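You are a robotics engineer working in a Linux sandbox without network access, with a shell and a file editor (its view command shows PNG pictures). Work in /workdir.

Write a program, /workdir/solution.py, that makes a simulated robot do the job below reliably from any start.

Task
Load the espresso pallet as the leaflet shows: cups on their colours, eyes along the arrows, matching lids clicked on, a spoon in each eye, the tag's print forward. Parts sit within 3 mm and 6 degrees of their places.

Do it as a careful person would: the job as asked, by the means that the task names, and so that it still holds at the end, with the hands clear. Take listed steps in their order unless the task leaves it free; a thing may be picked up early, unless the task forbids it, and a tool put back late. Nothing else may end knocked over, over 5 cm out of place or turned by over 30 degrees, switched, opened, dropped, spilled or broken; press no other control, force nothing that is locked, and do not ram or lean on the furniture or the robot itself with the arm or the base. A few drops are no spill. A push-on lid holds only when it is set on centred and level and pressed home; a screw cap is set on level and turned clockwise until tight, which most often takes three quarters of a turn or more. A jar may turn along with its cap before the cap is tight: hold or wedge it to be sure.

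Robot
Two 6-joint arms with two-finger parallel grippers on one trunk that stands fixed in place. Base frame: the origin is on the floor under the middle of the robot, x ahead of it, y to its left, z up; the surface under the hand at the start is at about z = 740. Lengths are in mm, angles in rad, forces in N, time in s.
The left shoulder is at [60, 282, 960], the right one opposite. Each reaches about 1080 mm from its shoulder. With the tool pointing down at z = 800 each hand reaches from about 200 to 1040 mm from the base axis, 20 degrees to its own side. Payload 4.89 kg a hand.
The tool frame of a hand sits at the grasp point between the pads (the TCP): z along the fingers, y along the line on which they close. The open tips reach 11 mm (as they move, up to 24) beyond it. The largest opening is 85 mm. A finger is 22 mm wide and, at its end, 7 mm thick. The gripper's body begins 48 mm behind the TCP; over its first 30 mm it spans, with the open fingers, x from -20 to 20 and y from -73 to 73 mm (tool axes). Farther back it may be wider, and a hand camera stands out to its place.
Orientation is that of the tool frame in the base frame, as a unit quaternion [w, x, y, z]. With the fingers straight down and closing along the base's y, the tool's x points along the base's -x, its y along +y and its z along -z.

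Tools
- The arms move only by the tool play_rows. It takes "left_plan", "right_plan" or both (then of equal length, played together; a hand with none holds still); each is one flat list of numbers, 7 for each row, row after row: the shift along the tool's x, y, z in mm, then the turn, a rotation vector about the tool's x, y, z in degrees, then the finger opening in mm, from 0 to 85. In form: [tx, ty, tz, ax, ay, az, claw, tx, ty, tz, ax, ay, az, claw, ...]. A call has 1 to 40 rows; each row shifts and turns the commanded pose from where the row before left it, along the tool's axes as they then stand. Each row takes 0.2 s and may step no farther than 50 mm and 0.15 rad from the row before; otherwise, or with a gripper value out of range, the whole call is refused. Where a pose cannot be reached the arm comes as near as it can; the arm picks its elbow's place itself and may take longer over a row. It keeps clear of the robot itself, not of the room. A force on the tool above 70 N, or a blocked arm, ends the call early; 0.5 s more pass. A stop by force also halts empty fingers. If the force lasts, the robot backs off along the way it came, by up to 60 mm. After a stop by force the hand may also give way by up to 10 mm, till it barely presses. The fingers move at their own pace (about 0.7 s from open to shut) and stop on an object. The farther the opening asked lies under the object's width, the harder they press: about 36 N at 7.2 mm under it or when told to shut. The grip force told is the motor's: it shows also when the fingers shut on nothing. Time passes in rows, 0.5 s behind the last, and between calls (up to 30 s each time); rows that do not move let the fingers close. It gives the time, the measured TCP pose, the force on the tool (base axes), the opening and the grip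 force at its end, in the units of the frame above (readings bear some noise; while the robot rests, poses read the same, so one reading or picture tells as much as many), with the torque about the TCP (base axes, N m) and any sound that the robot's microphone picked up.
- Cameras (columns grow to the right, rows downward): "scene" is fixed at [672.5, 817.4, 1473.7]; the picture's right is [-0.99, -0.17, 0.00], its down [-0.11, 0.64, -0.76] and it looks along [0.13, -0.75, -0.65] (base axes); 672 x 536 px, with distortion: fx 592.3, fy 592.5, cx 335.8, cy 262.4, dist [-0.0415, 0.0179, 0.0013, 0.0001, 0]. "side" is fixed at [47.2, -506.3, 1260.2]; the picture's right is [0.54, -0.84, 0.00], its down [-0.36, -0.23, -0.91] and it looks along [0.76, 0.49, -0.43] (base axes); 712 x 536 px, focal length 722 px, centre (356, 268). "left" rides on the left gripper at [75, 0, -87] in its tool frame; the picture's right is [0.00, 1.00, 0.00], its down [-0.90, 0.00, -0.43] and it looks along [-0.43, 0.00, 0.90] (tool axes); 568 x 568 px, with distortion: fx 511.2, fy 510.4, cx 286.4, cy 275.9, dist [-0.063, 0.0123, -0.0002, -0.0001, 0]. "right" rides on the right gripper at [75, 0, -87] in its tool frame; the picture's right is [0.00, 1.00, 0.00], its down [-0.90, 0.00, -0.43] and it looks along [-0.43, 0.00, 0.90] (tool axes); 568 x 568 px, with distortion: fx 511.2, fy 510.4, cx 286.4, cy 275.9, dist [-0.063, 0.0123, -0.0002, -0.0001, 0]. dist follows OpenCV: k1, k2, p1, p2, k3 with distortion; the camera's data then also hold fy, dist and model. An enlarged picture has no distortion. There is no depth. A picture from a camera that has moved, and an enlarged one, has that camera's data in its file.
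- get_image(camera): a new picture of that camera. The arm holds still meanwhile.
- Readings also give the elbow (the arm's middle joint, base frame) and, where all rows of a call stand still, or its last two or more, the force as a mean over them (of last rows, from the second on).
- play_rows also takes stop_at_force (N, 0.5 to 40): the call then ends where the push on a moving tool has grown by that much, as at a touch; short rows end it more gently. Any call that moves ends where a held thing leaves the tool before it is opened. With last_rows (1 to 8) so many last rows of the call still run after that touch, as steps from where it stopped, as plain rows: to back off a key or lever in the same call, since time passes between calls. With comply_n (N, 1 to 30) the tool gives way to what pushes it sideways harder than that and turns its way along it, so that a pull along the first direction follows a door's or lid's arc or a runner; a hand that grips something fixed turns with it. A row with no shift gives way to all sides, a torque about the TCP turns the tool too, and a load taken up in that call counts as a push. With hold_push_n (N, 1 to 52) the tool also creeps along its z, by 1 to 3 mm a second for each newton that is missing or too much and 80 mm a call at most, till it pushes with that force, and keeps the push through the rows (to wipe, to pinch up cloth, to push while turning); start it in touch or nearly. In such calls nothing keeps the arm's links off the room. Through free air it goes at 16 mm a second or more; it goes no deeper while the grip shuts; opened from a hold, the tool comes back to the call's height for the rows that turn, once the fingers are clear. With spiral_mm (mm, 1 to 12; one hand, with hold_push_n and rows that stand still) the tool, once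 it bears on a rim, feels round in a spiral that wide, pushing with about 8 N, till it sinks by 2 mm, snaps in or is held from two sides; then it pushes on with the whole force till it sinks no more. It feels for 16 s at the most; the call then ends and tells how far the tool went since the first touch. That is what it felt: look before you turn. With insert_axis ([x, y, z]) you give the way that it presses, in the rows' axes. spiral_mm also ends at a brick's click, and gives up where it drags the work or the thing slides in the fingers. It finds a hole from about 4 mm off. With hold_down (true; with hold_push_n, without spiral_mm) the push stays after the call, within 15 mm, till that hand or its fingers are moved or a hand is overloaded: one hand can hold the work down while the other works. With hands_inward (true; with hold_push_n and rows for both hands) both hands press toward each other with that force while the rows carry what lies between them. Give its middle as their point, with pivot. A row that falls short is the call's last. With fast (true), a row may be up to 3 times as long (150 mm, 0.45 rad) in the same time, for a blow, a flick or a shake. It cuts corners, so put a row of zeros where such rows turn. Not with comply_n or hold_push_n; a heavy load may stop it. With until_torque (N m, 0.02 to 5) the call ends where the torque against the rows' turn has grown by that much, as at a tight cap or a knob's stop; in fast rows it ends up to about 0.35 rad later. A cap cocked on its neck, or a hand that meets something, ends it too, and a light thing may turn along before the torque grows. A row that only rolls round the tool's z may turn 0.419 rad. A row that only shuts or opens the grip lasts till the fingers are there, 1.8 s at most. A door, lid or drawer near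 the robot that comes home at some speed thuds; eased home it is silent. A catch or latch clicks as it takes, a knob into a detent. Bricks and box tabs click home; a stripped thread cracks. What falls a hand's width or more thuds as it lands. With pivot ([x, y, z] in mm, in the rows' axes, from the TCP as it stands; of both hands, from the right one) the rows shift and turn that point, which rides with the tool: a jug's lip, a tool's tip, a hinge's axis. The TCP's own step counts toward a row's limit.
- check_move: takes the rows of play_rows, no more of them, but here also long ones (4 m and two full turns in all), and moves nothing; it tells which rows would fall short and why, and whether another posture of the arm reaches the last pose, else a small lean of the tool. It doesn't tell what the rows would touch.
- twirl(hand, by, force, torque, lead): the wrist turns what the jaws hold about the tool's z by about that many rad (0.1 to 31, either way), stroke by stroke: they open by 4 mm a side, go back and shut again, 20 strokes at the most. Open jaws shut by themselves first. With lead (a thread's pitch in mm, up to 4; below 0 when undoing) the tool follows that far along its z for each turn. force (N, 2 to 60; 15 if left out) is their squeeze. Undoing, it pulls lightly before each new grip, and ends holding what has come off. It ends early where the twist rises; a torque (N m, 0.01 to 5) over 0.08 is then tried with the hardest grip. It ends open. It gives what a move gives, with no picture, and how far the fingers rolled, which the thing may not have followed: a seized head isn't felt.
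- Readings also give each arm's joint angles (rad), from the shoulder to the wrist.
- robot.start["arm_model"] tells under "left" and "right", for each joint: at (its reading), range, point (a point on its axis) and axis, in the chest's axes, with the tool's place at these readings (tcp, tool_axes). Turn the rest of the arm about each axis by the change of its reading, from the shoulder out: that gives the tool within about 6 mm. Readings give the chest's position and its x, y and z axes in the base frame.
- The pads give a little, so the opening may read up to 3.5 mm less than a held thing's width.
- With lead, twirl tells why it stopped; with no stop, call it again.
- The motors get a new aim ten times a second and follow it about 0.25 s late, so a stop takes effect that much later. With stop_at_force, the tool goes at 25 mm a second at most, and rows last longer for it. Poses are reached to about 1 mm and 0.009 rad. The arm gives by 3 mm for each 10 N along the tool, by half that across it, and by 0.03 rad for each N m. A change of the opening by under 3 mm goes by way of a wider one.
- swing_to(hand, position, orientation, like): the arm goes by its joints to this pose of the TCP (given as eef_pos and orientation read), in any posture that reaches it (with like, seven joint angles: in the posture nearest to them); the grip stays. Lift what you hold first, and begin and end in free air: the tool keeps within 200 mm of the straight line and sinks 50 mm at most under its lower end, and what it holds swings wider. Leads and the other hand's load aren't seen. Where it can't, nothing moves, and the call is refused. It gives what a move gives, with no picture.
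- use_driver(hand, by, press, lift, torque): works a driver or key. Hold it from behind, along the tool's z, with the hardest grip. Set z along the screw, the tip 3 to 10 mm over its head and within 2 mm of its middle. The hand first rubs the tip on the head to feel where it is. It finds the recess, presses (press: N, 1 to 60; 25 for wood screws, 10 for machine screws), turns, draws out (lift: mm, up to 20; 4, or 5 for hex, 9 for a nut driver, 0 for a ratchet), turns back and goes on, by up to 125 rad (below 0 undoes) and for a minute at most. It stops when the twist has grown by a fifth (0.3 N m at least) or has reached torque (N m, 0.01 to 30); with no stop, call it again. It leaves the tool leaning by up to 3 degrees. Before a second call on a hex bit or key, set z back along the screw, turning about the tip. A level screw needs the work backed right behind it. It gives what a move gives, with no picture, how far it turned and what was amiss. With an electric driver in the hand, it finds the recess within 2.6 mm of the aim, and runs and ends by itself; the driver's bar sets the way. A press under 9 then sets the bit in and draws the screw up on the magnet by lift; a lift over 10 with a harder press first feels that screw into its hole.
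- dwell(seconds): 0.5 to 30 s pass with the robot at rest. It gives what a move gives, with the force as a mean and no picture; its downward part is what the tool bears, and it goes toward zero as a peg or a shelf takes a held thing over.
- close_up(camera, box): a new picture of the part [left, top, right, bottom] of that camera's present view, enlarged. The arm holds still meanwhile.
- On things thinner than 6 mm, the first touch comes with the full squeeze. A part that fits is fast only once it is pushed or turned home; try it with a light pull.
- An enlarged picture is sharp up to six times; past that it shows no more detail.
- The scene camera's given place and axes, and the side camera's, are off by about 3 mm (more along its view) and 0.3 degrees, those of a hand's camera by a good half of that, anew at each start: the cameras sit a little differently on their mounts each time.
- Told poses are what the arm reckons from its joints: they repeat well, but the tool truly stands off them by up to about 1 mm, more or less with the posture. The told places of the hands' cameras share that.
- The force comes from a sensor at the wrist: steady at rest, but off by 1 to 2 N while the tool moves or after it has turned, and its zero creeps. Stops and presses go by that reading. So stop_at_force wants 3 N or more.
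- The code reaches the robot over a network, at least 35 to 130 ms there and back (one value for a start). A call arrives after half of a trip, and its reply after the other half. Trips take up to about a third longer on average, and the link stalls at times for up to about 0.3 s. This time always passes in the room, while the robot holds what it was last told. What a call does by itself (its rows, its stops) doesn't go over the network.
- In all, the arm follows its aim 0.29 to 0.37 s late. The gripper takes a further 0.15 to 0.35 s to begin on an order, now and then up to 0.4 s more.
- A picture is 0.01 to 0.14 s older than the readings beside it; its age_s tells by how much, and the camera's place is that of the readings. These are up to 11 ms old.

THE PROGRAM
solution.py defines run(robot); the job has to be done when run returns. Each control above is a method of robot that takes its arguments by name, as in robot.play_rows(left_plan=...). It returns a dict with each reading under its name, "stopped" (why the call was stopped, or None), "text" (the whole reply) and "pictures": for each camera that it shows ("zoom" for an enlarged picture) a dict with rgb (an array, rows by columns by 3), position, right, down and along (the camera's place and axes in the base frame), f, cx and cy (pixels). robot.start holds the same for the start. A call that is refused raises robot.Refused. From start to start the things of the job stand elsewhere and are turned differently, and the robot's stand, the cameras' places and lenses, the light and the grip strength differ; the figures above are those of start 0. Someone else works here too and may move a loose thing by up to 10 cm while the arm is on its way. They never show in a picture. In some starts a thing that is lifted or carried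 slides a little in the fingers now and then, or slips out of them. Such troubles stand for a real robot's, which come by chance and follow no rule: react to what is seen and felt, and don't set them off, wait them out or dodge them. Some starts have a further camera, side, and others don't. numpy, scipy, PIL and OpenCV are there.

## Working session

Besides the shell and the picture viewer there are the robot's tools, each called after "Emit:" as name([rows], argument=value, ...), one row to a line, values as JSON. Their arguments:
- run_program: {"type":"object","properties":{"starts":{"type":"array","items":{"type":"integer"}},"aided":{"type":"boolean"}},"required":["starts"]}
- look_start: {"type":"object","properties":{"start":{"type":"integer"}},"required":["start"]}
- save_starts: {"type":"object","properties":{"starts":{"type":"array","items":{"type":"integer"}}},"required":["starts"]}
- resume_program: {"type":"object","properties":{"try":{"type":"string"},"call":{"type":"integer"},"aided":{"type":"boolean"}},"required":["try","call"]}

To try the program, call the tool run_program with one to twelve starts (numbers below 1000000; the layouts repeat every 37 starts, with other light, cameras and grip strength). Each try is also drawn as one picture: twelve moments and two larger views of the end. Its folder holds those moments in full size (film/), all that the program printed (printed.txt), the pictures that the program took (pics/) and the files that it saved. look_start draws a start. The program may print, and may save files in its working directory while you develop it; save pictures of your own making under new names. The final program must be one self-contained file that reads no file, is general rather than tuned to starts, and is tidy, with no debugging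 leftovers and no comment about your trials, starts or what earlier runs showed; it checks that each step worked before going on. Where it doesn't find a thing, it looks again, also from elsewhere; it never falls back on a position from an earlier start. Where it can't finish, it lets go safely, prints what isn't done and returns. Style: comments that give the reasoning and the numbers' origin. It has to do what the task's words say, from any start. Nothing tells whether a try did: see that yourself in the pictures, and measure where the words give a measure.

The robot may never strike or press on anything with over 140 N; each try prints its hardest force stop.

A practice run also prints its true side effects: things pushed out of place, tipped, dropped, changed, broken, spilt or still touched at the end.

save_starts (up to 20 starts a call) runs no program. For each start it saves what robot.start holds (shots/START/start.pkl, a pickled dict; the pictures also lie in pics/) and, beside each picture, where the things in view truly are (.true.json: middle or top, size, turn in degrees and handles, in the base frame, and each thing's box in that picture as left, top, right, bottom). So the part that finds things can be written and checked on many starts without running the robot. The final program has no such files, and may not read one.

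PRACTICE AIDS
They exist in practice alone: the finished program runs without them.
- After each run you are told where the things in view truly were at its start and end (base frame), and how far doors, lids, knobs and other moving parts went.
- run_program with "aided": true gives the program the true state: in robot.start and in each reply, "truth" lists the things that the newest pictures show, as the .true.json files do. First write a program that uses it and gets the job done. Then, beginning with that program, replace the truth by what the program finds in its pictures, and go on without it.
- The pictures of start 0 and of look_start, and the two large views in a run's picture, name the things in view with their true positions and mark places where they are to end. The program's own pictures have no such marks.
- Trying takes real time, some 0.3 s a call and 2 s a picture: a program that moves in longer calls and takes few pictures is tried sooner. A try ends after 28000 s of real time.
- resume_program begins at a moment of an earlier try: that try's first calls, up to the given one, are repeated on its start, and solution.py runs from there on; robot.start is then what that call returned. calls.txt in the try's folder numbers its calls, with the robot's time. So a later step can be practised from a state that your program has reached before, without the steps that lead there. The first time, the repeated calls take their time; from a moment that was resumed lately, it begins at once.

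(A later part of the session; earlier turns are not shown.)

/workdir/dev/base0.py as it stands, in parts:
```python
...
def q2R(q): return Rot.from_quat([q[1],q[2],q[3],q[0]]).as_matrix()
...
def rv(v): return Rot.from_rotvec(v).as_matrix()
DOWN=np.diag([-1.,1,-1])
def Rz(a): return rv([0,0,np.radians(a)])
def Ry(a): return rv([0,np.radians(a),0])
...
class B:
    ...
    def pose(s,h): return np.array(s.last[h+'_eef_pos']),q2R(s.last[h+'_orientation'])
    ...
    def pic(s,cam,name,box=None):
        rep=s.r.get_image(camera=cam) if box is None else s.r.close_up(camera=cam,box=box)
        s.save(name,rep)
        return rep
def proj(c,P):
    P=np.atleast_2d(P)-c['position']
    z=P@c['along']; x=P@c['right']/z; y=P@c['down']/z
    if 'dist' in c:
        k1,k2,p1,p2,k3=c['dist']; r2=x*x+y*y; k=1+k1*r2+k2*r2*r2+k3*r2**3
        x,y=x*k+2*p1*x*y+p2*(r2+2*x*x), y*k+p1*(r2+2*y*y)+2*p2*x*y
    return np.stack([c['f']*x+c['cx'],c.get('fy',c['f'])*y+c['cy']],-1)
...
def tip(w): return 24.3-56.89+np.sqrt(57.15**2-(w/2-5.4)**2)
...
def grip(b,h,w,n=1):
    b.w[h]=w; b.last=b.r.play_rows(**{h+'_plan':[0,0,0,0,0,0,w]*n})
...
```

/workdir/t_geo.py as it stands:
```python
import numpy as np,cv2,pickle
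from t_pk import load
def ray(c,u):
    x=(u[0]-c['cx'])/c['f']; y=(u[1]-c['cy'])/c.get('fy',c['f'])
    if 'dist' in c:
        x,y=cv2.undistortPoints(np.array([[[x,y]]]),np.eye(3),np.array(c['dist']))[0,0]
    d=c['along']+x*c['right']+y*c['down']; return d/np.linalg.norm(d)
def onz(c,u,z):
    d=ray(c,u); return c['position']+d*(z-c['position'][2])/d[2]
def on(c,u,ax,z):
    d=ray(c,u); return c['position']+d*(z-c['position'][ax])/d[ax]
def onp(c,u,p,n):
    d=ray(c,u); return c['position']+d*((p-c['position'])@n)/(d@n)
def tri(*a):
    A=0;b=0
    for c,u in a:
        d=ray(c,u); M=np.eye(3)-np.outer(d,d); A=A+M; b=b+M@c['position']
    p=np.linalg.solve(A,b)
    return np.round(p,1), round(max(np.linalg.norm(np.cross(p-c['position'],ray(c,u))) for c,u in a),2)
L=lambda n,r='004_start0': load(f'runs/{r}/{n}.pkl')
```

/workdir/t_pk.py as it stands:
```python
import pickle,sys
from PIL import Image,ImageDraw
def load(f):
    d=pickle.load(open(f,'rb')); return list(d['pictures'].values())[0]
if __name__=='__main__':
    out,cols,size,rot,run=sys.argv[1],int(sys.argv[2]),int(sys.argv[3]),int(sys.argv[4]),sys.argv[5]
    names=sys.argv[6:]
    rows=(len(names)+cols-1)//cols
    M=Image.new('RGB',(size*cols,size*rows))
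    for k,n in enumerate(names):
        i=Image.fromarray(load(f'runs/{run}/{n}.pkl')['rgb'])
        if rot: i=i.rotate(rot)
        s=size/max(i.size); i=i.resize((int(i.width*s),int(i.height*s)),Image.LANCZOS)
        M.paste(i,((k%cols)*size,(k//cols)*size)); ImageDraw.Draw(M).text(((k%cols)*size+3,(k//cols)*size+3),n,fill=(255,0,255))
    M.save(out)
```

Emit:
run_program(starts=[0], aided=true)

```text
start 0: the program ran to its end; ended at 77 s after 61 calls; force stops 0; side effects: cs spoon is still touched; picture: runs/005_start0/film.png
truly, at the start (base frame, mm): espresso cup middle [797.0, 398.0, 771.0], turned -79.0 degrees; tasting spoon middle [715.0, -115.0, 787.0], turned -90.0 degrees; espresso cup middle [597.0, 159.0, 754.0], turned 127.0 degrees; tasting spoon middle [715.0, -165.0, 787.0], turned -90.0 degrees; espresso cup middle [988.0, 308.0, 771.0], turned 163.0 degrees; tasting spoon middle [715.0, -215.0, 787.0], turned -90.0 degrees; espresso cup middle [884.0, 241.0, 779.0], turned 136.0 degrees; tasting spoon middle [715.0, -265.0, 787.0], turned -90.0 degrees; batch tag middle [700.0, 235.0, 766.0], turned -90.0 degrees; espresso lid middle [635.0, -303.0, 751.0], turned 93.0 degrees; espresso lid middle [891.0, -281.0, 755.0], turned -3.0 degrees; espresso lid middle [1019.0, -282.0, 747.0], turned -57.0 degrees; espresso lid middle [649.0, -43.0, 753.0], turned 170.0 degrees; espresso pallet middle [815.0, 15.0, 765.0], turned -90.0 degrees; cup set board middle [800.0, 15.0, 768.0], turned -90.0 degrees
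truly, at the end (base frame, mm): espresso cup middle [872.0, 70.0, 799.0], turned 89.0 degrees; tasting spoon middle [836.0, 52.0, 855.0], turned -90.0 degrees; espresso cup middle [597.0, 159.0, 754.0], turned 127.0 degrees; tasting spoon middle [715.0, -165.0, 787.0], turned -90.0 degrees; espresso cup middle [988.0, 308.0, 771.0], turned 163.0 degrees; tasting spoon middle [715.0, -215.0, 787.0], turned -90.0 degrees; espresso cup middle [884.0, 241.0, 779.0], turned 136.0 degrees; tasting spoon middle [715.0, -265.0, 787.0], turned -90.0 degrees; batch tag middle [700.0, 235.0, 766.0], turned -90.0 degrees; espresso lid middle [635.0, -303.0, 751.0], turned 93.0 degrees; espresso lid middle [872.0, 61.0, 829.0], turned -4.0 degrees; espresso lid middle [1019.0, -282.0, 747.0], turned -57.0 degrees; espresso lid middle [649.0, -43.0, 753.0], turned 170.0 degrees; espresso pallet middle [815.0, 15.0, 765.0], turned -90.0 degrees; cup set board middle [800.0, 15.0, 768.0], turned -90.0 degrees; cup pallet leaflet middle [1114.0, 30.0, 873.0], turned -98.0 degrees
4.2 [864.9  60.6 844.4] [  0.23 -20.98  -0.12] F [-0.2, 0.0, 17.6] T [0.03, -0.07, 0.0] w 60.5 g 35.9 None {}
press t 55.1 [865.   61.  844.3] [  0.   -20.98  -0.12] F [-0.3, -1.8, 19.4] T [-0.03, -0.1, 0.0] w 60.5 g 35.5 None {}
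press t 56.1 [865.1  60.8 844.1] [  0.23 -21.2    0.  ] F [-0.9, -0.5, 22.2] T [0.02, -0.15, 0.0] w 60.5 g 36.0 None {}
press t 57.0 [865.3  61.  843.9] [  0.23 -21.2    0.  ] F [-0.7, -0.5, 23.5] T [0.07, -0.14, 0.0] w 60.5 g 35.8 None {}
press t 58.0 [865.2  61.1 843.6] [  0.35 -21.32  -0.12] F [-0.5, -0.6, 25.4] T [0.13, -0.17, 0.01] w 60.5 g 36.0 None {}
t: 58.0
left_eef_pos: [598.4, 299.1, 999.5]
left_orientation: [0.002, -0.003, 1.0, 0.0]
left_wrist_force: [-1.2, -3.4, 0.0]
left_wrist_torque: [0.45, -0.17, 0.0]
left_width: 70.4
left_grasp_force: 0.1
left_joint angles: [-0.024, 0.161, 0.0, 1.773, 1.939, 1.569, -0.021]
left_elbow: [127.9, 415.0, 1380.0]
right_eef_pos: [865.2, 61.1, 843.6]
right_orientation: [0.185, 0.001, 0.983, 0.003]
right_wrist_force: [-0.5, -0.6, 25.4]
right_wrist_torque: [0.13, -0.17, 0.01]
right_width: 60.5
right_grasp_force: 36.0
right_joint angles: [0.433, 1.121, 0.0, 0.735, 2.197, 1.719, 0.41]
right_elbow: [404.0, -253.1, 1145.2]
right joints allow a turn about the tool's z of: [2.618, -3.316]
chest position: [-0.7, -0.2, 960.0]
chest axes: [[1.0, 0.0, 0.0008], [0.0, 1.0, 0.0001], [-0.0008, -0.0001, 1.0]]
    [([635.0, -303.0, 751.0], 93.0, 8), ([872.0, 61.0, 828.0], -4.0, 1), ([1019.0, -282.0, 747.0], -57.0, 0), ([649.0, -43.0, 753.0], 170.0, 12)]
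open t 59.8 [865.9  61.7 843.1] [  0.35 -21.32  -0.12] F [0.0, 0.7, -0.1] T [-0.09, -0.02, -0.05] w 75.2 g 0.0 None {}
    [([635.0, -303.0, 751.0], 93.0, 8), ([872.0, 61.0, 829.0], -4.0, 0), ([1019.0, -282.0, 747.0], -57.0, 0), ([649.0, -43.0, 753.0], 170.0, 12)]
    [([715.0, -115.0, 787.0], -90.0, 0), ([715.0, -165.0, 787.0], -90.0, 0), ([715.0, -215.0, 787.0], -90.0, 0), ([715.0, -265.0, 787.0], -90.0, 0)]
spoon t 66.9 [ 714.8 -115.2  828.9] [-0.23  0.23  0.  ] F [-0.9, -0.6, -0.4] T [0.04, -0.14, -0.03] w 4.8 g 32.9 None {}
lifted t 68.6 [ 715.2 -115.7  898.3] [-0.23  0.23  0.  ] F [-0.8, 0.3, -0.5] T [-0.08, -0.11, -0.03] w 4.8 g 33.2 None {}
    [([715.0, -116.0, 856.0], -90.0, 0), ([715.0, -165.0, 787.0], -90.0, 0), ([715.0, -215.0, 787.0], -90.0, 0), ([715.0, -265.0, 787.0], -90.0, 0)]
over eye t 77.1 [835.7  51.7 897.1] [0.34 0.   0.  ] F [-1.2, -1.2, -0.3] T [0.14, -0.19, -0.02] w 4.8 g 33.2 None {}
[0.396, 1.34, 0.0, 0.021, 1.363, 1.567, 0.398]
```

```bash
cd /workdir; grep -v -E '^(left|right|chest|t:)' runs/005_start0/printed.txt | head -42 | cut -c1-230; python3 t_pk.py v/a.png 4 450 0 005_start0 leaf3 leaf4 hold_cup over_ring cup_set hold_lid over_cup lid_on at_spoon hold_spoon hold_spoon_z spoon_side
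```

```text
above t 8.4 [794.9 406.9 900.4] [  0.37  -0.12 -78.8 ] F [-1.6, -3.3, -0.8] T [0.47, -0.23, 0.02] w 85.1 g 0.0 None {}
zero t 9.3 [794.9 406.9 900.4] [  0.37   0.   -78.8 ] F [-1.9, -2.7, -0.6] T [0.38, -0.29, 0.02] w 85.1 g 0.0 None {}
zero t 10.3 [794.9 406.9 900.4] [  0.37   0.   -78.8 ] F [-1.6, -2.7, -0.5] T [0.37, -0.24, 0.04] w 85.1 g 0.1 None {}
corr t 11.2 [794.9 406.9 900.4] [  0.37   0.   -78.8 ] F [-1.7, -2.8, -0.5] T [0.39, -0.25, 0.04] w 85.1 g 0.0 None {}
corr t 12.2 [796.5 406.6 899.5] [ -0.37  -0.12 -79.29] F [-1.9, -2.8, -0.4] T [0.37, -0.26, 0.04] w 85.1 g 0.0 None {}
down t 13.5 [795.8 407.1 805.7] [  0.12   0.12 -78.8 ] F [-2.0, -3.0, -0.3] T [0.44, -0.29, 0.01] w 70.4 g 0.0 None {}
grip t 15.5 [794.7 407.1 805.7] [  0.25   0.   -78.8 ] F [-2.0, -3.1, 2.0] T [0.42, -0.29, 0.02] w 51.7 g 35.9 None {}
lift t 16.7 [795.7 406.8 879.1] [ -0.37   0.   -79.13] F [-1.5, -3.0, -0.6] T [0.39, -0.22, 0.02] w 51.7 g 36.1 None {}
    [([797.0, 397.0, 845.0], -80.0, 1), ([597.0, 159.0, 754.0], 127.0, 83), ([988.0, 308.0, 771.0], 163.0, 0), ([884.0, 241.0, 779.0], 136.0, 0), ([800.0, 15.0, 768.0], -90.0, 0)]
over t 23.1 [869.1  60.1 859.8] [ 0.   -0.13 90.  ] F [1.6, 2.4, 0.5] T [-0.31, 0.29, 0.02] w 51.7 g 35.8 None {}
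[0.267, 1.133, 0.0, 0.538, 1.672, 1.573, 1.838]
    [([870.0, 69.0, 825.0], 90.0, 1), ([597.0, 159.0, 754.0], 127.0, 83), ([988.0, 308.0, 771.0], 163.0, 0), ([884.0, 241.0, 779.0], 136.0, 0), ([800.0, 15.0, 768.0], -90.0, 0), ([1114.0, 30.0, 873.0], -98.0, 0)]
over t 24.1 [871.3  60.6 845.2] [ 0.   -0.25 90.  ] F [1.5, 2.6, 0.2] T [-0.35, 0.24, 0.01] w 51.7 g 35.9 None {}
stopped stopped in row 10 (left hand): the force on the tool changed by as much as was asked; the commanded pose now lies on the row's line, as far along as the tool got
set t 26.6 [870.5  59.4 833.8] [ 0.   -0.25 90.  ] F [-0.2, 0.5, 1.2] T [-0.04, 0.0, 0.01] w 51.7 g 35.5 stopped in row 10 (left hand): the force on the tool changed by as much as was asked; the commanded pose now lies on the row'
stopped in row 10 (left hand): the force on the tool changed by as much as was asked; the commanded pose now lies on the row's line, as far along as the tool got
open t 27.9 [870.4  59.4 833.8] [ 0.   -0.25 90.  ] F [0.0, 0.1, 0.1] T [0.0, 0.01, 0.0] w 70.4 g 0.2 None {}
    [([871.0, 69.0, 799.0], 89.0, 0), ([597.0, 159.0, 754.0], 127.0, 83), ([988.0, 308.0, 771.0], 163.0, 0), ([884.0, 241.0, 779.0], 136.0, 0), ([800.0, 15.0, 768.0], -90.0, 0), ([1114.0, 30.0, 873.0], -98.0, 0)]
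at lid t 35.8 [ 884.7 -281.6  770.9] [  0.35 -20.15   0.23] F [1.6, 1.1, 0.4] T [-0.13, 0.23, -0.03] w 75.2 g 0.0 None {}
grip t 38.0 [ 884.6 -281.6  771. ] [  0.35 -20.15   0.12] F [1.6, 1.0, -0.1] T [-0.1, 0.18, -0.03] w 60.5 g 35.6 None {}
    [([635.0, -303.0, 751.0], 93.0, 8), ([891.0, -280.0, 875.0], -3.0, 1), ([1019.0, -282.0, 747.0], -57.0, 0), ([649.0, -43.0, 753.0], 170.0, 12)]
over t 42.1 [864.1  60.4 873.9] [  0.23 -20.17   0.  ] F [1.2, 0.9, -0.8] T [-0.07, 0.12, -0.03] w 60.5 g 35.8 None {}
[0.431, 1.093, 0.0, 0.698, 2.115, 1.714, 0.408]
over t 44.0 [863.3  59.4 857.1] [  0.35 -20.04  -0.12] F [1.1, 0.7, 0.0] T [-0.05, 0.17, 0.0] w 60.5 g 35.6 None {}
    [([635.0, -303.0, 751.0], 93.0, 8), ([870.0, 60.0, 841.0], -3.0, 0), ([1019.0, -282.0, 747.0], -57.0, 0), ([649.0, -43.0, 753.0], 170.0, 12)]
stopped stopped in row 10 (right hand): the force on the tool changed by as much as was asked; the commanded pose now lies on the row's line, as far along as the tool got
touch t 46.7 [864.3  59.9 844.4] [  0.35 -20.15  -0.12] F [0.1, 0.3, 0.5] T [-0.01, -0.07, -0.01] w 60.5 g 35.6 stopped in row 10 (right hand): the force on the tool changed by as much as was asked; the commanded pose now lies on 
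press t 47.6 [864.3  59.9 844.3] [  0.35 -20.15  -0.12] F [-0.2, -0.4, 3.3] T [0.03, -0.01, 0.01] w 60.5 g 36.1 None {}
press t 48.6 [864.3  59.9 844.3] [  0.35 -20.28  -0.12] F [-0.3, -0.3, 4.7] T [-0.01, 0.01, 0.0] w 60.5 g 36.0 None {}
press t 49.5 [864.4  60.  844.3] [  0.35 -20.28  -0.12] F [-0.5, -0.5, 6.1] T [-0.01, -0.01, 0.01] w 60.5 g 35.8 None {}
press t 50.4 [864.6  60.1 844.2] [  0.35 -20.39  -0.12] F [-0.6, -0.3, 9.2] T [-0.1, 0.02, -0.03] w 60.5 g 35.9 None {}
press t 51.4 [864.6  60.5 844.5] [  0.12 -20.73  -0.12] F [0.9, 0.4, 10.3] T [-0.04, -0.09, -0.04] w 60.5 g 35.9 None {}
press t 52.3 [864.9  60.8 844.5] [  0.   -20.73  -0.12] F [-0.6, -0.9, 13.9] T [-0.1, -0.02, -0.03] w 60.5 g 35.5 None {}
press t 53.3 [864.9  60.6 844.4] [  0.12 -20.85  -0.12] F [-0.1, 0.4, 14.5] T [-0.03, -0.07, -0.02] w 60.5 g 35.5 None {}
press t 54.2 [864.9  60.6 844.4] [  0.23 -20.98  -0.12] F [-0.2, 0.0, 17.6] T [0.03, -0.07, 0.0] w 60.5 g 35.9 None {}
press t 55.1 [865.   61.  844.3] [  0.   -20.98  -0.12] F [-0.3, -1.8, 19.4] T [-0.03, -0.1, 0.0] w 60.5 g 35.5 None {}
press t 56.1 [865.1  60.8 844.1] [  0.23 -21.2    0.  ] F [-0.9, -0.5, 22.2] T [0.02, -0.15, 0.0] w 60.5 g 36.0 None {}
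press t 57.0 [865.3  61.  843.9] [  0.23 -21.2    0.  ] F [-0.7, -0.5, 23.5] T [0.07, -0.14, 0.0] w 60.5 g 35.8 None {}
press t 58.0 [865.2  61.1 843.6] [  0.35 -21.32  -0.12] F [-0.5, -0.6, 25.4] T [0.13, -0.17, 0.01] w 60.5 g 36.0 None {}
    [([635.0, -303.0, 751.0], 93.0, 8), ([872.0, 61.0, 828.0], -4.0, 1), ([1019.0, -282.0, 747.0], -57.0, 0), ([649.0, -43.0, 753.0], 170.0, 12)]
open t 59.8 [865.9  61.7 843.1] [  0.35 -21.32  -0.12] F [0.0, 0.7, -0.1] T [-0.09, -0.02, -0.05] w 75.2 g 0.0 None {}
    [([635.0, -303.0, 751.0], 93.0, 8), ([872.0, 61.0, 829.0], -4.0, 0), ([1019.0, -282.0, 747.0], -57.0, 0), ([649.0, -43.0, 753.0], 170.0, 12)]
```

View /workdir/v/a.png

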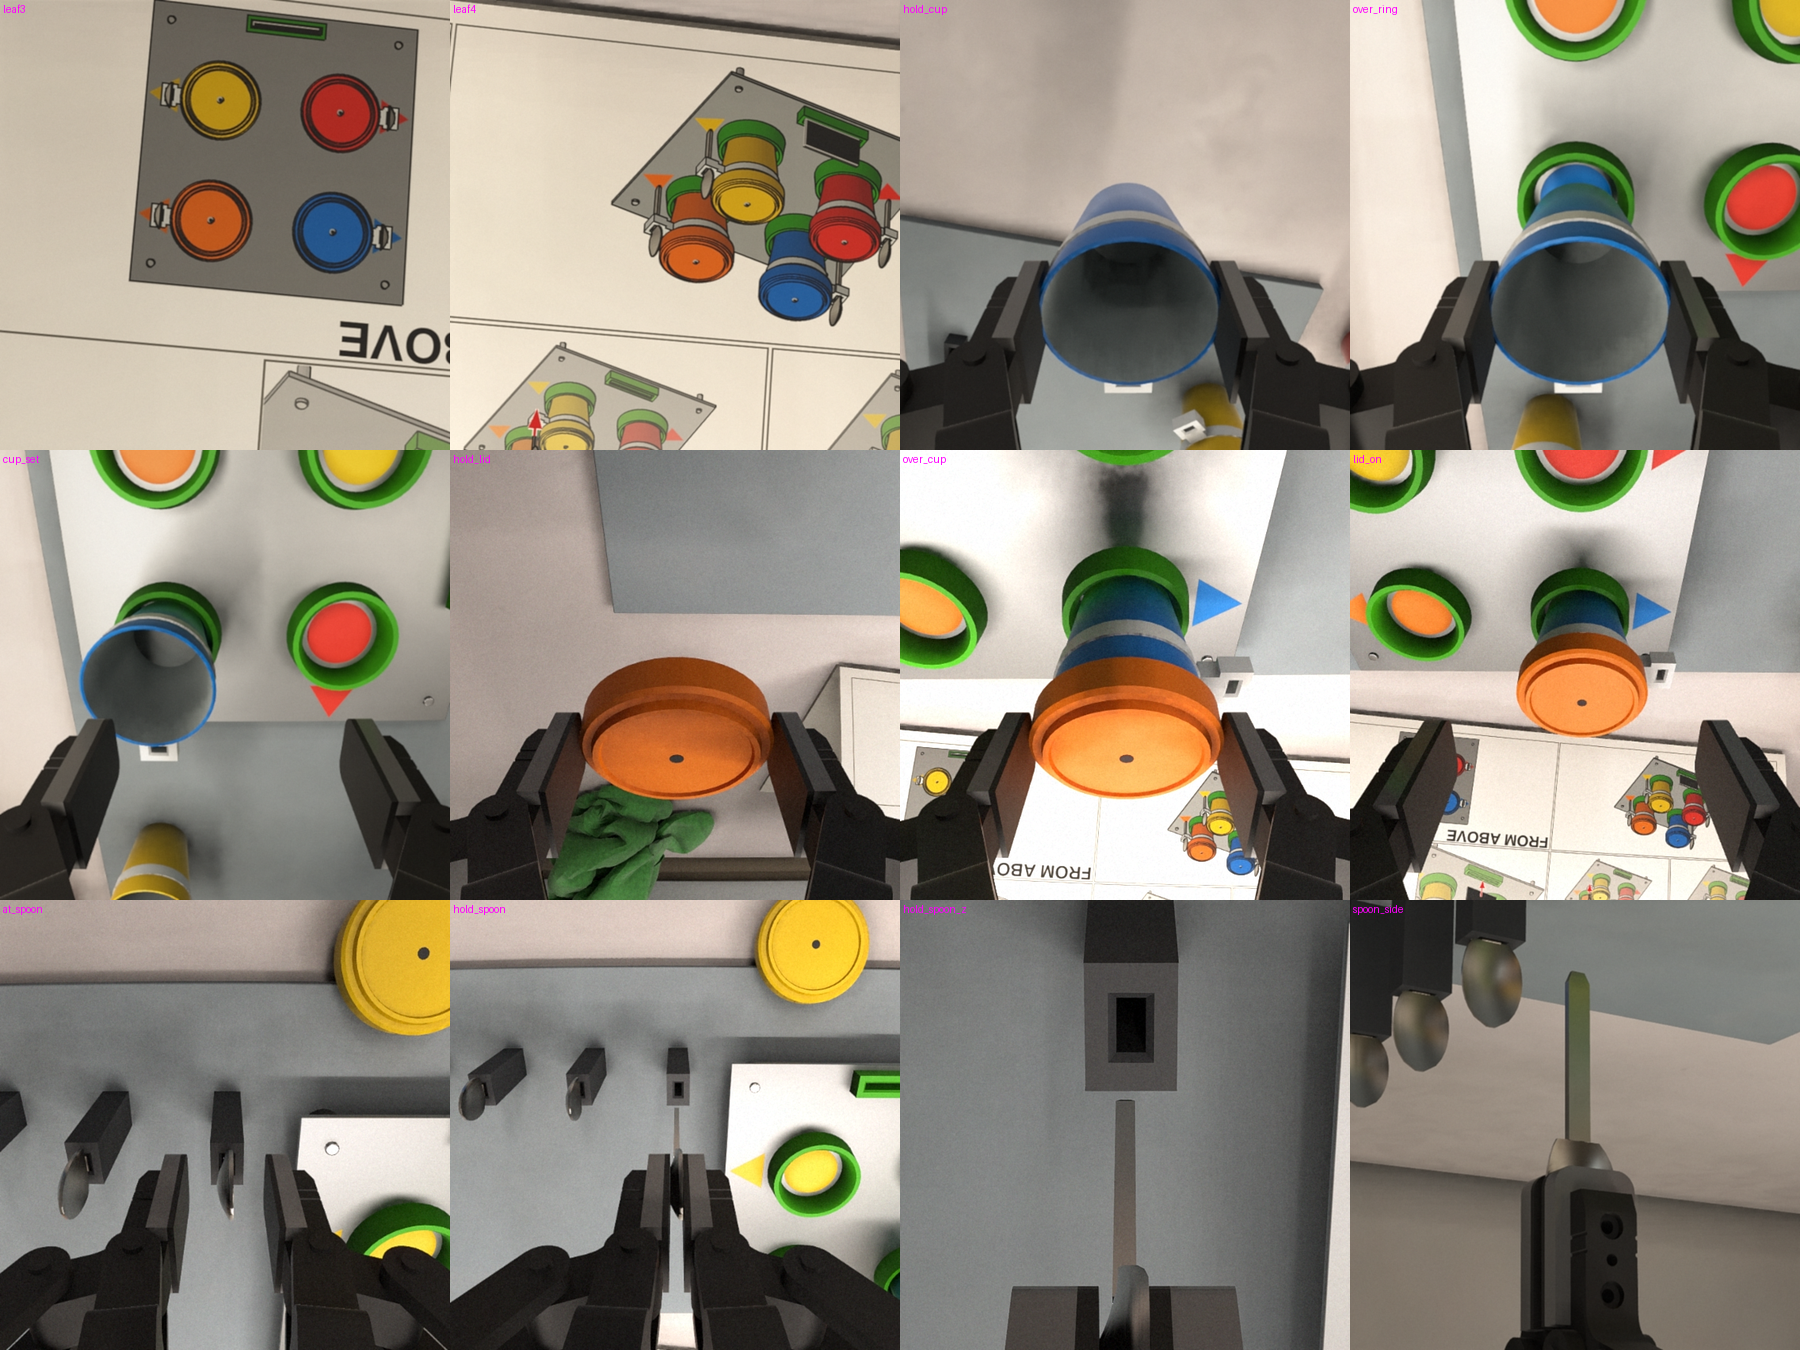

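```bash
cd /workdir; cat >> dev/base0.py <<'E'
class C(B):
    def __init__(s,robot):
        B.__init__(s,robot); s.cmd={h:B.pose(s,h) for h in('left','right')}
    def rows(s,h,wps,w=None,step=40,rstep=0.13):
        p,R=s.cmd[h]; out=[]
        if w is None: w=s.w[h]
        for P,Q in wps:
            P=np.array(P,float)
            r=Rot.from_matrix(R.T@Q).as_rotvec()
            n=int(max(1,np.ceil(np.linalg.norm(P-p)/step),np.ceil(np.linalg.norm(r)/rstep)))
            d=(P-p)/n
            for i in range(n):
                out.append(list(R.T@d)+list(np.degrees(r/n))+[w]); R=R@rv(r/n)
            p=P
        s.cmd[h]=(p,R)
        return out
    def move(s,h,P,Q,w=None,step=40,**k):
        p0=s.cmd[h][0]
        rows=s.rows(h,[(P,Q)],w,step)
        if w is not None: s.w[h]=w
        for i in range(0,len(rows),40):
            s.last=s.r.play_rows(**{h+'_plan':[float(x) for r in rows[i:i+40] for x in r]},**k)
            if s.last['stopped']:
                d=np.array(P)-p0; d=d/np.linalg.norm(d)
                s.cmd[h]=(p0+d*((s.pose(h)[0]-p0)@d),Q); break
        return s.last
def st(b,h,tag=''):
    r=b.last; p,R=b.pose(h); c,Q=b.cmd[h]
    extra={k:v for k,v in r.items() if not k.startswith(('left','right','chest')) and k not in ('text','t','pictures','truth','stopped')}
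    print(tag,'t',r['t'],p,'err',(p-c).round(1),np.degrees(Rot.from_matrix(R@Q.T).as_rotvec()).round(1),'F',r[h+'_wrist_force'],'w',r[h+'_width'],'g',r[h+'_grasp_force'],(r['stopped'] or '')[:25],str(extra)[:150] if extra and not r['stopped'] else '')
def tr(rep,name,near):
    print('   ',[(t['name'][-4:],t['centre'],t['yaw'],t['tilt']) for t in rep.get('truth',[]) if any(n in t['name'] for n in name.split()) and np.hypot(*(np.array(t['centre'][:2])-near[:2]))<40])
E
cat dev/base0.py > solution.py; cat >> solution.py <<'E'
def run(robot):
    b=C(robot); h='left'
    ax=np.array([884,241,0])-9*np.array([np.cos(np.radians(136)),np.sin(np.radians(136)),0]); R=Rz(46+10)@DOWN
    R=Rz(136-90)@DOWN
    b.move(h,ax+[0,0,900],R); st(b,h,'above')
    b.move(h,ax+[0,0,822],R,w=70); st(b,h,'down')
    grip(b,h,0); st(b,h,'grip')
    b.move(h,ax+[0,0,890],R); st(b,h,'lift')
    tr(b.pic(h,'hold_cup'),'cup',ax)
    b.move(h,[780,100,890],Rz(-60)@DOWN)
    R=Rz(-172)@DOWN
    b.move(h,[780,-30,890],Rz(-100)@DOWN)
    b.move(h,[780,-30,890],Rz(-150)@DOWN);st(b,h,'over');print(b.last['left_joint angles'])
    b.move(h,[780,-30,850],Rz(-150)@DOWN);st(b,h,'over')
    b.move(h,[780,-30,830],Rz(-150)@DOWN,step=2,stop_at_force=4); st(b,h,'set')
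    grip(b,h,70); st(b,h,'open')
    b.move(h,[780,-30,900],Rz(-150)@DOWN)
    tr(b.pic(h,'cup_set'),'cup',[780,-30])
    b.move(h,[700,100,950],Rz(-70)@DOWN)
    b.move(h,[600,300,1000],DOWN)
    h='right'; n=Ry(-12)@[0,0,1]; R=Ry(-12)@DOWN
    c=np.array([649,-43,753])-5.5*n
    P=c-R@[0,0,tip(60)]
    b.move(h,P+[0,0,100],R,w=75); b.move(h,P+20*n,R);b.move(h,P,R); st(b,h,'at lid')
    grip(b,h,0); st(b,h,'grip')
    b.move(h,P+[0,0,120],R); R=DOWN;b.move(h,P+[0,0,120],R); tr(b.pic(h,'hold_lid'),'lid',P)
    P=np.array([780,-30,822+1.5+tip(60)])
    b.move(h,P+[0,0,30],R); st(b,h,'over')
    b.move(h,P+[0,0,12],R); st(b,h,'over')
    tr(b.pic(h,'over_cup'),'lid cup',P)
    b.move(h,P+[0,0,-20],R,step=2,stop_at_force=4); st(b,h,'touch')
    tr(b.pic(h,'touch'),'lid cup',P)
    for i in range(14):
        b.move(h,b.cmd[h][0]-[0,0,2.5],R); st(b,h,'press')
        if b.last['right_wrist_force'][2]>45: break
    tr(b.pic(h,'pressed'),'lid cup',P)
    b.move(h,P+[0,0,8],R,step=3); st(b,h,'pull')
    tr(b.pic(h,'pulled'),'lid cup',P)
    b.move(h,P+[0,0,-20],R,step=2,stop_at_force=4); st(b,h,'touch')
    grip(b,h,75); st(b,h,'open')
    b.move(h,P+[0,0,40],R); grip(b,h,0)
    b.move(h,P+[0,0,-20],R,step=2,stop_at_force=4); st(b,h,'touch')
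    for i in range(10):
        b.move(h,b.cmd[h][0]-[0,0,3],R); st(b,h,'press2')
        if b.last['right_wrist_force'][2]>45: break
    b.move(h,P+[0,0,60],R)
    tr(b.pic(h,'lid_on'),'lid cup',P)
    # tag
    h='left'; b.move('right',[600,-300,1000],DOWN)
    R=DOWN; P=np.array([700,235,770+tip(50)])
    b.move(h,P+[0,0,60],R,w=65); b.move(h,P,R); grip(b,h,0); st(b,h,'tag')
    b.move(h,P+[0,0,70],R,step=15); tr(b.pic(h,'hold_tag'),'tag',P)
    P=P+[20,-220,20]
    b.move(h,P+[0,0,50],R); b.move(h,P+[0,0,14],R);st(b,h,'over'); b.pic(h,'over_slot')
    b.move(h,P+[0,0,-10],R,step=2,stop_at_force=4); st(b,h,'touch')
    grip(b,h,65); b.move(h,P+[0,0,60],R); tr(b.pic(h,'tag_in'),'tag',P)
E
```

```text
(no output)
```

Emit:
run_program(starts=[0], aided=true)

```text
start 0: the program ran to its end; ended at 94 s after 72 calls; force stops 0; side effects: none; picture: runs/006_start0/film.png
truly, at the start (base frame, mm): espresso cup middle [797.0, 398.0, 771.0], turned -79.0 degrees; tasting spoon middle [715.0, -115.0, 787.0], turned -90.0 degrees; espresso cup middle [597.0, 159.0, 754.0], turned 127.0 degrees; tasting spoon middle [715.0, -165.0, 787.0], turned -90.0 degrees; espresso cup middle [988.0, 308.0, 771.0], turned 163.0 degrees; tasting spoon middle [715.0, -215.0, 787.0], turned -90.0 degrees; espresso cup middle [884.0, 241.0, 779.0], turned 136.0 degrees; tasting spoon middle [715.0, -265.0, 787.0], turned -90.0 degrees; batch tag middle [700.0, 235.0, 766.0], turned -90.0 degrees; espresso lid middle [635.0, -303.0, 751.0], turned 93.0 degrees; espresso lid middle [891.0, -281.0, 755.0], turned -3.0 degrees; espresso lid middle [1019.0, -282.0, 747.0], turned -57.0 degrees; espresso lid middle [649.0, -43.0, 753.0], turned 170.0 degrees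; espresso pallet middle [815.0, 15.0, 765.0], turned -90.0 degrees; cup set board middle [800.0, 15.0, 768.0], turned -90.0 degrees
truly, at the end (base frame, mm): espresso cup middle [797.0, 398.0, 771.0], turned -79.0 degrees; tasting spoon middle [715.0, -115.0, 787.0], turned -90.0 degrees; espresso cup middle [597.0, 159.0, 754.0], turned 127.0 degrees; tasting spoon middle [715.0, -165.0, 787.0], turned -90.0 degrees; espresso cup middle [988.0, 308.0, 771.0], turned 163.0 degrees; tasting spoon middle [715.0, -215.0, 787.0], turned -90.0 degrees; espresso cup middle [785.0, -36.0, 799.0], turned -61.0 degrees; tasting spoon middle [715.0, -265.0, 787.0], turned -90.0 degrees; batch tag middle [720.0, 16.0, 786.0], turned -90.0 degrees; espresso lid middle [635.0, -303.0, 751.0], turned 93.0 degrees; espresso lid middle [891.0, -281.0, 755.0], turned -3.0 degrees; espresso lid middle [1019.0, -282.0, 747.0], turned -57.0 degrees; espresso lid middle [781.0, -29.0, 829.0], turned 169.0 degrees; espresso pallet middle [815.0, 15.0, 765.0], turned -90.0 degrees; cup set board middle [800.0, 15.0, 768.0], turned -90.0 degrees; cup pallet leaflet middle [1114.0, 30.0, 873.0], turned -98.0 degrees
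0, -2.7, 34.6] w 59.2 g 35.2  
press t 51.8 [781.2 -29.4 836.3] err [ 1.2  0.6 21.2] [-0.7 -0.9 -0.3] F [-7.3, -3.0, 40.1] w 59.2 g 35.0  
press t 52.8 [781.2 -29.3 836.1] err [ 1.2  0.7 23.5] [-0.9 -1.  -0.5] F [-8.3, -3.5, 43.9] w 59.2 g 35.0  
press t 53.7 [781.3 -29.4 835.9] err [ 1.3  0.6 25.8] [-1.1 -1.1 -0.5] F [-9.4, -4.2, 47.7] w 59.6 g 35.1  
    [(' cup', [786.0, -37.0, 799.0], -61.0, 0), (' lid', [782.0, -29.0, 828.0], 169.0, 0)]
pull t 57.3 [780.2 -30.3 850.2] err [ 0.2 -0.3 -0.3] [-0.1  0.   0.1] F [-0.3, -0.4, -0.8] w 59.6 g 34.4  
    [(' cup', [784.0, -37.0, 813.0], -60.0, 2), (' lid', [781.0, -30.0, 843.0], 169.0, 2)]
touch t 59.9 [780.3 -30.5 836.3] err [ 0.3 -0.5  0. ] [-0.1 -0.1  0.1] F [0.6, 0.1, 1.8] w 59.6 g 34.6 stopped in row 10 (right  
open t 61.2 [780.3 -30.5 836.3] err [ 0.3 -0.5  0. ] [-0.1 -0.1  0.1] F [0.3, 0.1, 0.9] w 75.2 g 0.1  
touch t 67.9 [780.2 -30.4 859.2] err [ 0.2 -0.4  0. ] [-0.1 -0.1  0.1] F [0.1, 0.7, 1.4] w 0.0 g 25.8 stopped in row 14 (right  
press2 t 68.9 [780.3 -30.3 859.1] err [ 0.3 -0.3  2.9] [-0.1 -0.1  0.1] F [-0.6, 0.8, 6.3] w 0.0 g 25.6  
press2 t 69.8 [780.6 -30.2 858.9] err [ 0.6 -0.2  5.7] [ 0.  -0.2  0.1] F [-1.4, 0.2, 11.9] w 0.0 g 26.1  
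press2 t 70.8 [780.5 -30.1 858.8] err [ 0.5 -0.1  8.6] [ 0.  -0.2  0.1] F [-0.8, -0.1, 16.3] w 0.0 g 26.5  
press2 t 71.7 [780.9 -30.  858.7] err [ 0.9  0.  11.5] [ 0.  -0.3  0.1] F [-1.6, -0.8, 22.2] w 0.0 g 26.3  
press2 t 72.7 [781.2 -29.8 858.6] err [ 1.2  0.2 14.4] [ 0.  -0.3  0.1] F [-2.9, -1.4, 27.1] w 0.0 g 26.3  
press2 t 73.6 [781.6 -29.7 858.6] err [ 1.6  0.3 17.4] [ 0.  -0.3  0.1] F [-3.5, -2.0, 31.2] w 0.0 g 26.1  
press2 t 74.5 [781.6 -29.8 858.5] err [ 1.6  0.2 20.3] [ 0.1 -0.6  0.1] F [-3.1, -2.2, 36.3] w 0.0 g 25.6  
press2 t 75.5 [781.8 -29.8 858.4] err [ 1.8  0.2 23.2] [ 0.1 -0.7  0.1] F [-3.8, -2.4, 41.7] w 0.0 g 25.8  
press2 t 76.4 [782.1 -29.8 858.4] err [ 2.1  0.2 26.2] [ 0.1 -0.7  0.1] F [-4.9, -3.2, 47.0] w 0.0 g 25.7  
    [(' cup', [785.0, -36.0, 799.0], -61.0, 0), (' lid', [781.0, -29.0, 829.0], 169.0, 0)]
tag t 85.3 [701.  234.9 790.7] err [ 1.  -0.1 -0.4] [-0.  -0.3 -0. ] F [2.6, 3.7, 0.5] w 49.9 g 35.8  
    [(' tag', [700.0, 235.0, 836.0], -90.0, 0)]
over t 90.0 [720.4  14.6 825.1] err [ 0.4 -0.4  0. ] [-0.  -0.3 -0. ] F [2.7, 4.0, 0.8] w 49.9 g 35.6  
touch t 91.9 [720.5  14.8 818.5] err [ 0.5 -0.2  0. ] [ 0.1 -0.3  0. ] F [0.6, -0.1, -0.5] w 49.9 g 36.1 stopped in row 6 (left ha 
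    [(' tag', [720.0, 16.0, 786.0], -90.0, 0)]
```

```bash
cd /workdir; cat $(ls -d runs/*|tail -1)/printed.txt | head -40
```

```text
above t 2.8 [890.1 235.1 899.2] err [-0.4  0.4 -0.8] [0.1 0.  0. ] F [1.2, 1.2, 0.4] w 85.1 g 0.0  
down t 4.6 [890.6 234.9 822.3] err [0.1 0.2 0.3] [ 0.  -0.1  0. ] F [0.7, 1.8, 0.8] w 70.4 g 0.0  
grip t 6.6 [890.5 235.  822.5] err [0.  0.3 0.5] [ 0.  -0.1  0. ] F [0.8, 1.8, 3.0] w 53.2 g 35.5  
lift t 7.8 [890.1 235.  889.7] err [-0.4  0.3 -0.3] [ 0.  -0.1  0. ] F [0.7, 1.6, 0.0] w 53.2 g 36.1  
    [(' cup', [884.0, 241.0, 846.0], 136.0, 1)]
over t 15.7 [779.7 -30.1 889.6] err [-0.3 -0.1 -0.4] [-0.2  0.3 -0.1] F [-3.2, -4.3, -0.7] w 53.2 g 35.4  
[0.4, 0.977, 0.0, 0.763, 1.737, 1.567, -2.22]
over t 16.6 [780.3 -29.7 850.6] err [0.3 0.3 0.6] [ 0.  -0.1 -0.1] F [-2.3, -4.8, -0.7] w 53.2 g 35.4  
set t 18.6 [780.5 -30.  842.8] err [0.5 0.  0. ] [ 0.  -0.1 -0.1] F [0.1, 0.0, 0.4] w 53.2 g 35.5 stopped in row 7 (left ha 
open t 19.9 [780.5 -30.  842.8] err [0.5 0.  0. ] [ 0.  -0.1 -0.1] F [-0.1, 0.3, -0.4] w 70.8 g 0.1  
    [(' cup', [786.0, -38.0, 799.0], -61.0, 0)]
at lid t 31.5 [645.7 -42.5 765.9] err [-0.5  0.5 -0.3] [ 0.   0.3 -0.2] F [1.0, 0.8, -0.4] w 75.2 g 0.2  
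grip t 33.7 [645.5 -42.5 765.7] err [-0.7  0.5 -0.5] [ 0.   0.3 -0.2] F [0.7, 0.2, -0.3] w 59.6 g 36.0  
    [(' lid', [647.0, -43.0, 874.0], 169.0, 2)]
over t 37.8 [779.7 -30.2 872.6] err [-0.3 -0.2  0.1] [ 0.1  0.1 -0.2] F [-0.2, 0.4, -0.8] w 59.6 g 35.9  
over t 38.9 [780.3 -30.3 854.6] err [ 0.3 -0.3  0.1] [ 0.1  0.  -0.2] F [0.4, 0.2, -0.5] w 59.6 g 35.0  
    [(' cup', [786.0, -38.0, 799.0], -61.0, 0), (' lid', [781.0, -30.0, 842.0], 169.0, 2)]
touch t 41.4 [780.  -30.7 842.6] err [ 0.  -0.7  0. ] [ 0.   0.  -0.2] F [-0.1, -0.5, 2.0] w 59.6 g 35.0 stopped in row 9 (right h 
    [(' cup', [785.0, -38.0, 799.0], -61.0, 1), (' lid', [781.0, -31.0, 830.0], 169.0, 2)]
press t 42.4 [779.9 -30.  842. ] err [-0.1  0.   1.9] [-0.1  0.  -0.2] F [-0.4, -1.0, 4.7] w 59.6 g 36.6  
press t 43.3 [780.2 -29.9 841.5] err [0.2 0.1 3.9] [ 0.   0.  -0.2] F [-0.7, -0.7, 8.5] w 59.6 g 35.8  
press t 44.3 [780.8 -30.6 840.2] err [ 0.8 -0.6  5.1] [-0.5  0.  -0.3] F [-1.2, -1.7, 11.2] w 59.6 g 35.9  {'heard': 'snap'}
press t 45.2 [781.1 -30.4 839.8] err [ 1.1 -0.4  7.2] [-0.1 -0.2 -0.2] F [-0.6, -0.6, 14.5] w 59.6 g 35.8  
press t 46.1 [781.1 -30.  839.5] err [1.1 0.  9.4] [ 0.  -0.3 -0.2] F [-1.1, -1.3, 18.0] w 59.6 g 35.8  
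press t 47.1 [781.3 -29.7 839.2] err [ 1.3  0.3 11.6] [ 0.1 -0.3 -0.2] F [-2.0, -1.3, 21.1] w 59.2 g 35.9  
press t 48.0 [781.7 -29.3 838.6] err [ 1.7  0.7 13.5] [ 0.1 -0.5 -0.2] F [-2.9, -2.2, 24.3] w 59.2 g 35.5  
press t 49.0 [781.5 -29.1 836.8] err [ 1.5  0.9 14.2] [ 0.2 -0.6 -0.2] F [-1.7, -1.7, 26.0] w 59.2 g 34.9  
press t 49.9 [781.2 -29.2 836.6] err [ 1.2  0.8 16.5] [ 0.  -0.8 -0.2] F [-3.0, -0.3, 30.5] w 59.2 g 35.2  
press t 50.9 [781.3 -29.1 836.4] err [ 1.3  0.9 18.8] [-0.5 -0.8 -0.3] F [-6.0, -2.7, 34.6] w 59.2 g 35.2  
press t 51.8 [781.2 -29.4 836.3] err [ 1.2  0.6 21.2] [-0.7 -0.9 -0.3] F [-7.3, -3.0, 40.1] w 59.2 g 35.0  
press t 52.8 [781.2 -29.3 836.1] err [ 1.2  0.7 23.5] [-0.9 -1.  -0.5] F [-8.3, -3.5, 43.9] w 59.2 g 35.0  
press t 53.7 [781.3 -29.4 835.9] err [ 1.3  0.6 25.8] [-1.1 -1.1 -0.5] F [-9.4, -4.2, 47.7] w 59.6 g 35.1  
    [(' cup', [786.0, -37.0, 799.0], -61.0, 0), (' lid', [782.0, -29.0, 828.0], 169.0, 0)]
pull t 57.3 [780.2 -30.3 850.2] err [ 0.2 -0.3 -0.3] [-0.1  0.   0.1] F [-0.3, -0.4, -0.8] w 59.6 g 34.4  
    [(' cup', [784.0, -37.0, 813.0], -60.0, 2), (' lid', [781.0, -30.0, 843.0], 169.0, 2)]
touch t 59.9 [780.3 -30.5 836.3] err [ 0.3 -0.5  0. ] [-0.1 -0.1  0.1] F [0.6, 0.1, 1.8] w 59.6 g 34.6 stopped in row 10 (right  
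open t 61.2 [780.3 -30.5 836.3] err [ 0.3 -0.5  0. ] [-0.1 -0.1  0.1] F [0.3, 0.1, 0.9] w 75.2 g 0.1  
touch t 67.9 [780.2 -30.4 859.2] err [ 0.2 -0.4  0. ] [-0.1 -0.1  0.1] F [0.1, 0.7, 1.4] w 0.0 g 25.8 stopped in row 14 (right  
press2 t 68.9 [780.3 -30.3 859.1] err [ 0.3 -0.3  2.9] [-0.1 -0.1  0.1] F [-0.6, 0.8, 6.3] w 0.0 g 25.6  
press2 t 69.8 [780.6 -30.2 858.9] err [ 0.6 -0.2  5.7] [ 0.  -0.2  0.1] F [-1.4, 0.2, 11.9] w 0.0 g 26.1  
```

```bash
cd /workdir; cat > t_env.py <<'E'
import sys; sys.path.insert(0,'dev')
from base0 import *
from t_geo import *
import json
np.set_printoptions(precision=1,suppress=True)
def board(s):
    for c in ['scene','right','left','side']:
        for t in json.load(open(f'shots/{s}/pics/000_{c}.true.json'))['things']:
            if t['name']=='batch tag': return np.array([t['centre'][0]+100,t['centre'][1]-220,0.])
if __name__=='__main__':
    D={s:pickle.load(open(f'shots/{s}/start.pkl','rb')) for s in range(37)}
    d=D[0]['pictures']; B0=board(0)
    for nm,a,b in [('top-left',(33,207),(359,79)),('bot-left',(155,362),(306,239)),('bot-right',(277,216),(507,297))]:
        print(nm,tri((d['scene'],a),(d['side'],b)),onz(d['scene'],a,740))
    print('edge',onz(d['scene'],(456,400),740),onz(d['scene'],(461,120),740),onz(d['scene'],(172,97),740))
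    for s in range(0,37,5):
        for h in ['left','right']:
            c=D[s]['pictures'][h]; R=q2R(D[s][h+'_orientation'])
            print(s,h,R.T@(c['position']-D[s][h+'_eef_pos']),R.T@c['along']*100,c['f'],c['cx'],c['cy'],c['rgb'].shape[:2],c.get('dist',[0])[0]*100,end=' | ')
        print()
    ims=[]
    for s in [1,2,5,6,10,12,14,20,21,26,29,35]:
        c=D[s]['pictures']['scene']; im=c['rgb'].copy(); Bc=board(s)
        Rl=Rz(-8); C=Bc+[314,15,0]
        pts=[C+Rl@[-96,210,740],C+Rl@[-96,-210,740],C+Rl@[60,-210,1005],C+Rl@[60,210,1005]]
        cv2.polylines(im,[proj(c,np.array(pts)).astype(np.int32)],True,(255,0,255),1)
        e=np.array([Bc+[-215,y,740] for y in range(-700,701,100)])
        cv2.polylines(im,[proj(c,e).astype(np.int32)],False,(255,0,255),1)
        ims.append(cv2.resize(im,(448,357),interpolation=cv2.INTER_AREA))
    cv2.imwrite('v/a.png',np.vstack([np.hstack(ims[i:i+4]) for i in (0,4,8)])[...,::-1])
    a,b=D[3]['pictures']['scene'],D[4]['pictures']['scene']
    a=dict(a,position=a['position']-board(3)); b=dict(b,position=b['position']-board(4))
    print('lamp',tri((a,(1489-1344,144)),(b,(77,639-536))),tri((a,(1719-1344,55)),(b,(394,545-536))))
E
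python3 t_env.py
```

```text
top-left (array([1194.3,  231.7, 1008.4]), np.float64(0.81)) [1497.  -107.9  740. ]
bot-left (array([1058.3,  257.9,  732.5]), np.float64(6.84)) [1061.1  257.5  740. ]
bot-right (array([ 970.9, -166.9,  750. ]), np.float64(13.24)) [ 963.8 -161.8  740. ]
edge [584.6 251.5 740. ] [ 583.4 -671.6  740. ] [1403.7 -679.9  740. ]
0 left [ 75.1   0.  -87.7] [-43.1  -0.1  90.2] 511.2 286.4 275.9 (568, 568) -6.3 | 0 right [ 75.4   0.  -88.1] [-43.   -0.1  90.3] 511.2 286.4 275.9 (568, 568) -6.3 | 
5 left [ 74.9  -0.2 -88. ] [-43.   -0.2  90.3] 511.2 286.4 275.9 (568, 568) -6.3 | 5 right [ 75.    0.2 -88. ] [-43.   -0.1  90.3] 511.2 286.4 275.9 (568, 568) -6.3 | 
10 left [ 74.9   0.  -87.7] [-42.9   0.   90.3] 511.2 286.4 275.9 (568, 568) -6.3 | 10 right [ 75.1  -0.2 -88. ] [-43.   -0.   90.3] 511.2 286.4 275.9 (568, 568) -6.3 | 
15 left [ 75.4  -0.1 -88.1] [-43.1  -0.   90.2] 511.2 286.4 275.9 (568, 568) -6.3 | 15 right [ 74.8   0.2 -87.9] [-43.   -0.1  90.3] 511.2 286.4 275.9 (568, 568) -6.3 | 
20 left [ 75.1   0.  -88. ] [-43.1  -0.   90.3] 511.2 286.4 275.9 (568, 568) -6.3 | 20 right [ 74.7  -0.2 -88.2] [-42.9  -0.1  90.3] 511.2 286.4 275.9 (568, 568) -6.3 | 
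25 left [ 75.3   0.1 -88.1] [-43.1   0.   90.3] 511.2 286.4 275.9 (568, 568) -6.3 | 25 right [ 74.8  -0.4 -87.9] [-42.9   0.1  90.3] 511.2 286.4 275.9 (568, 568) -6.3 | 
30 left [ 75.   -0.3 -87.9] [-43.   -0.   90.3] 511.2 286.4 275.9 (568, 568) -6.3 | 30 right [ 74.6   0.3 -88.2] [-43.   -0.1  90.3] 511.2 286.4 275.9 (568, 568) -6.3 | 
35 left [ 75.1  -0.  -87.9] [-42.8   0.   90.4] 511.2 286.4 275.9 (568, 568) -6.3 | 35 right [ 74.9  -0.6 -88.3] [-42.8  -0.   90.4] 511.2 286.4 275.9 (568, 568) -6.3 | 
lamp (array([   4.8,  657.3, 1490.4]), np.float64(40.21)) (array([ 289.4, -556.4, 1372. ]), np.float64(8.96))
```

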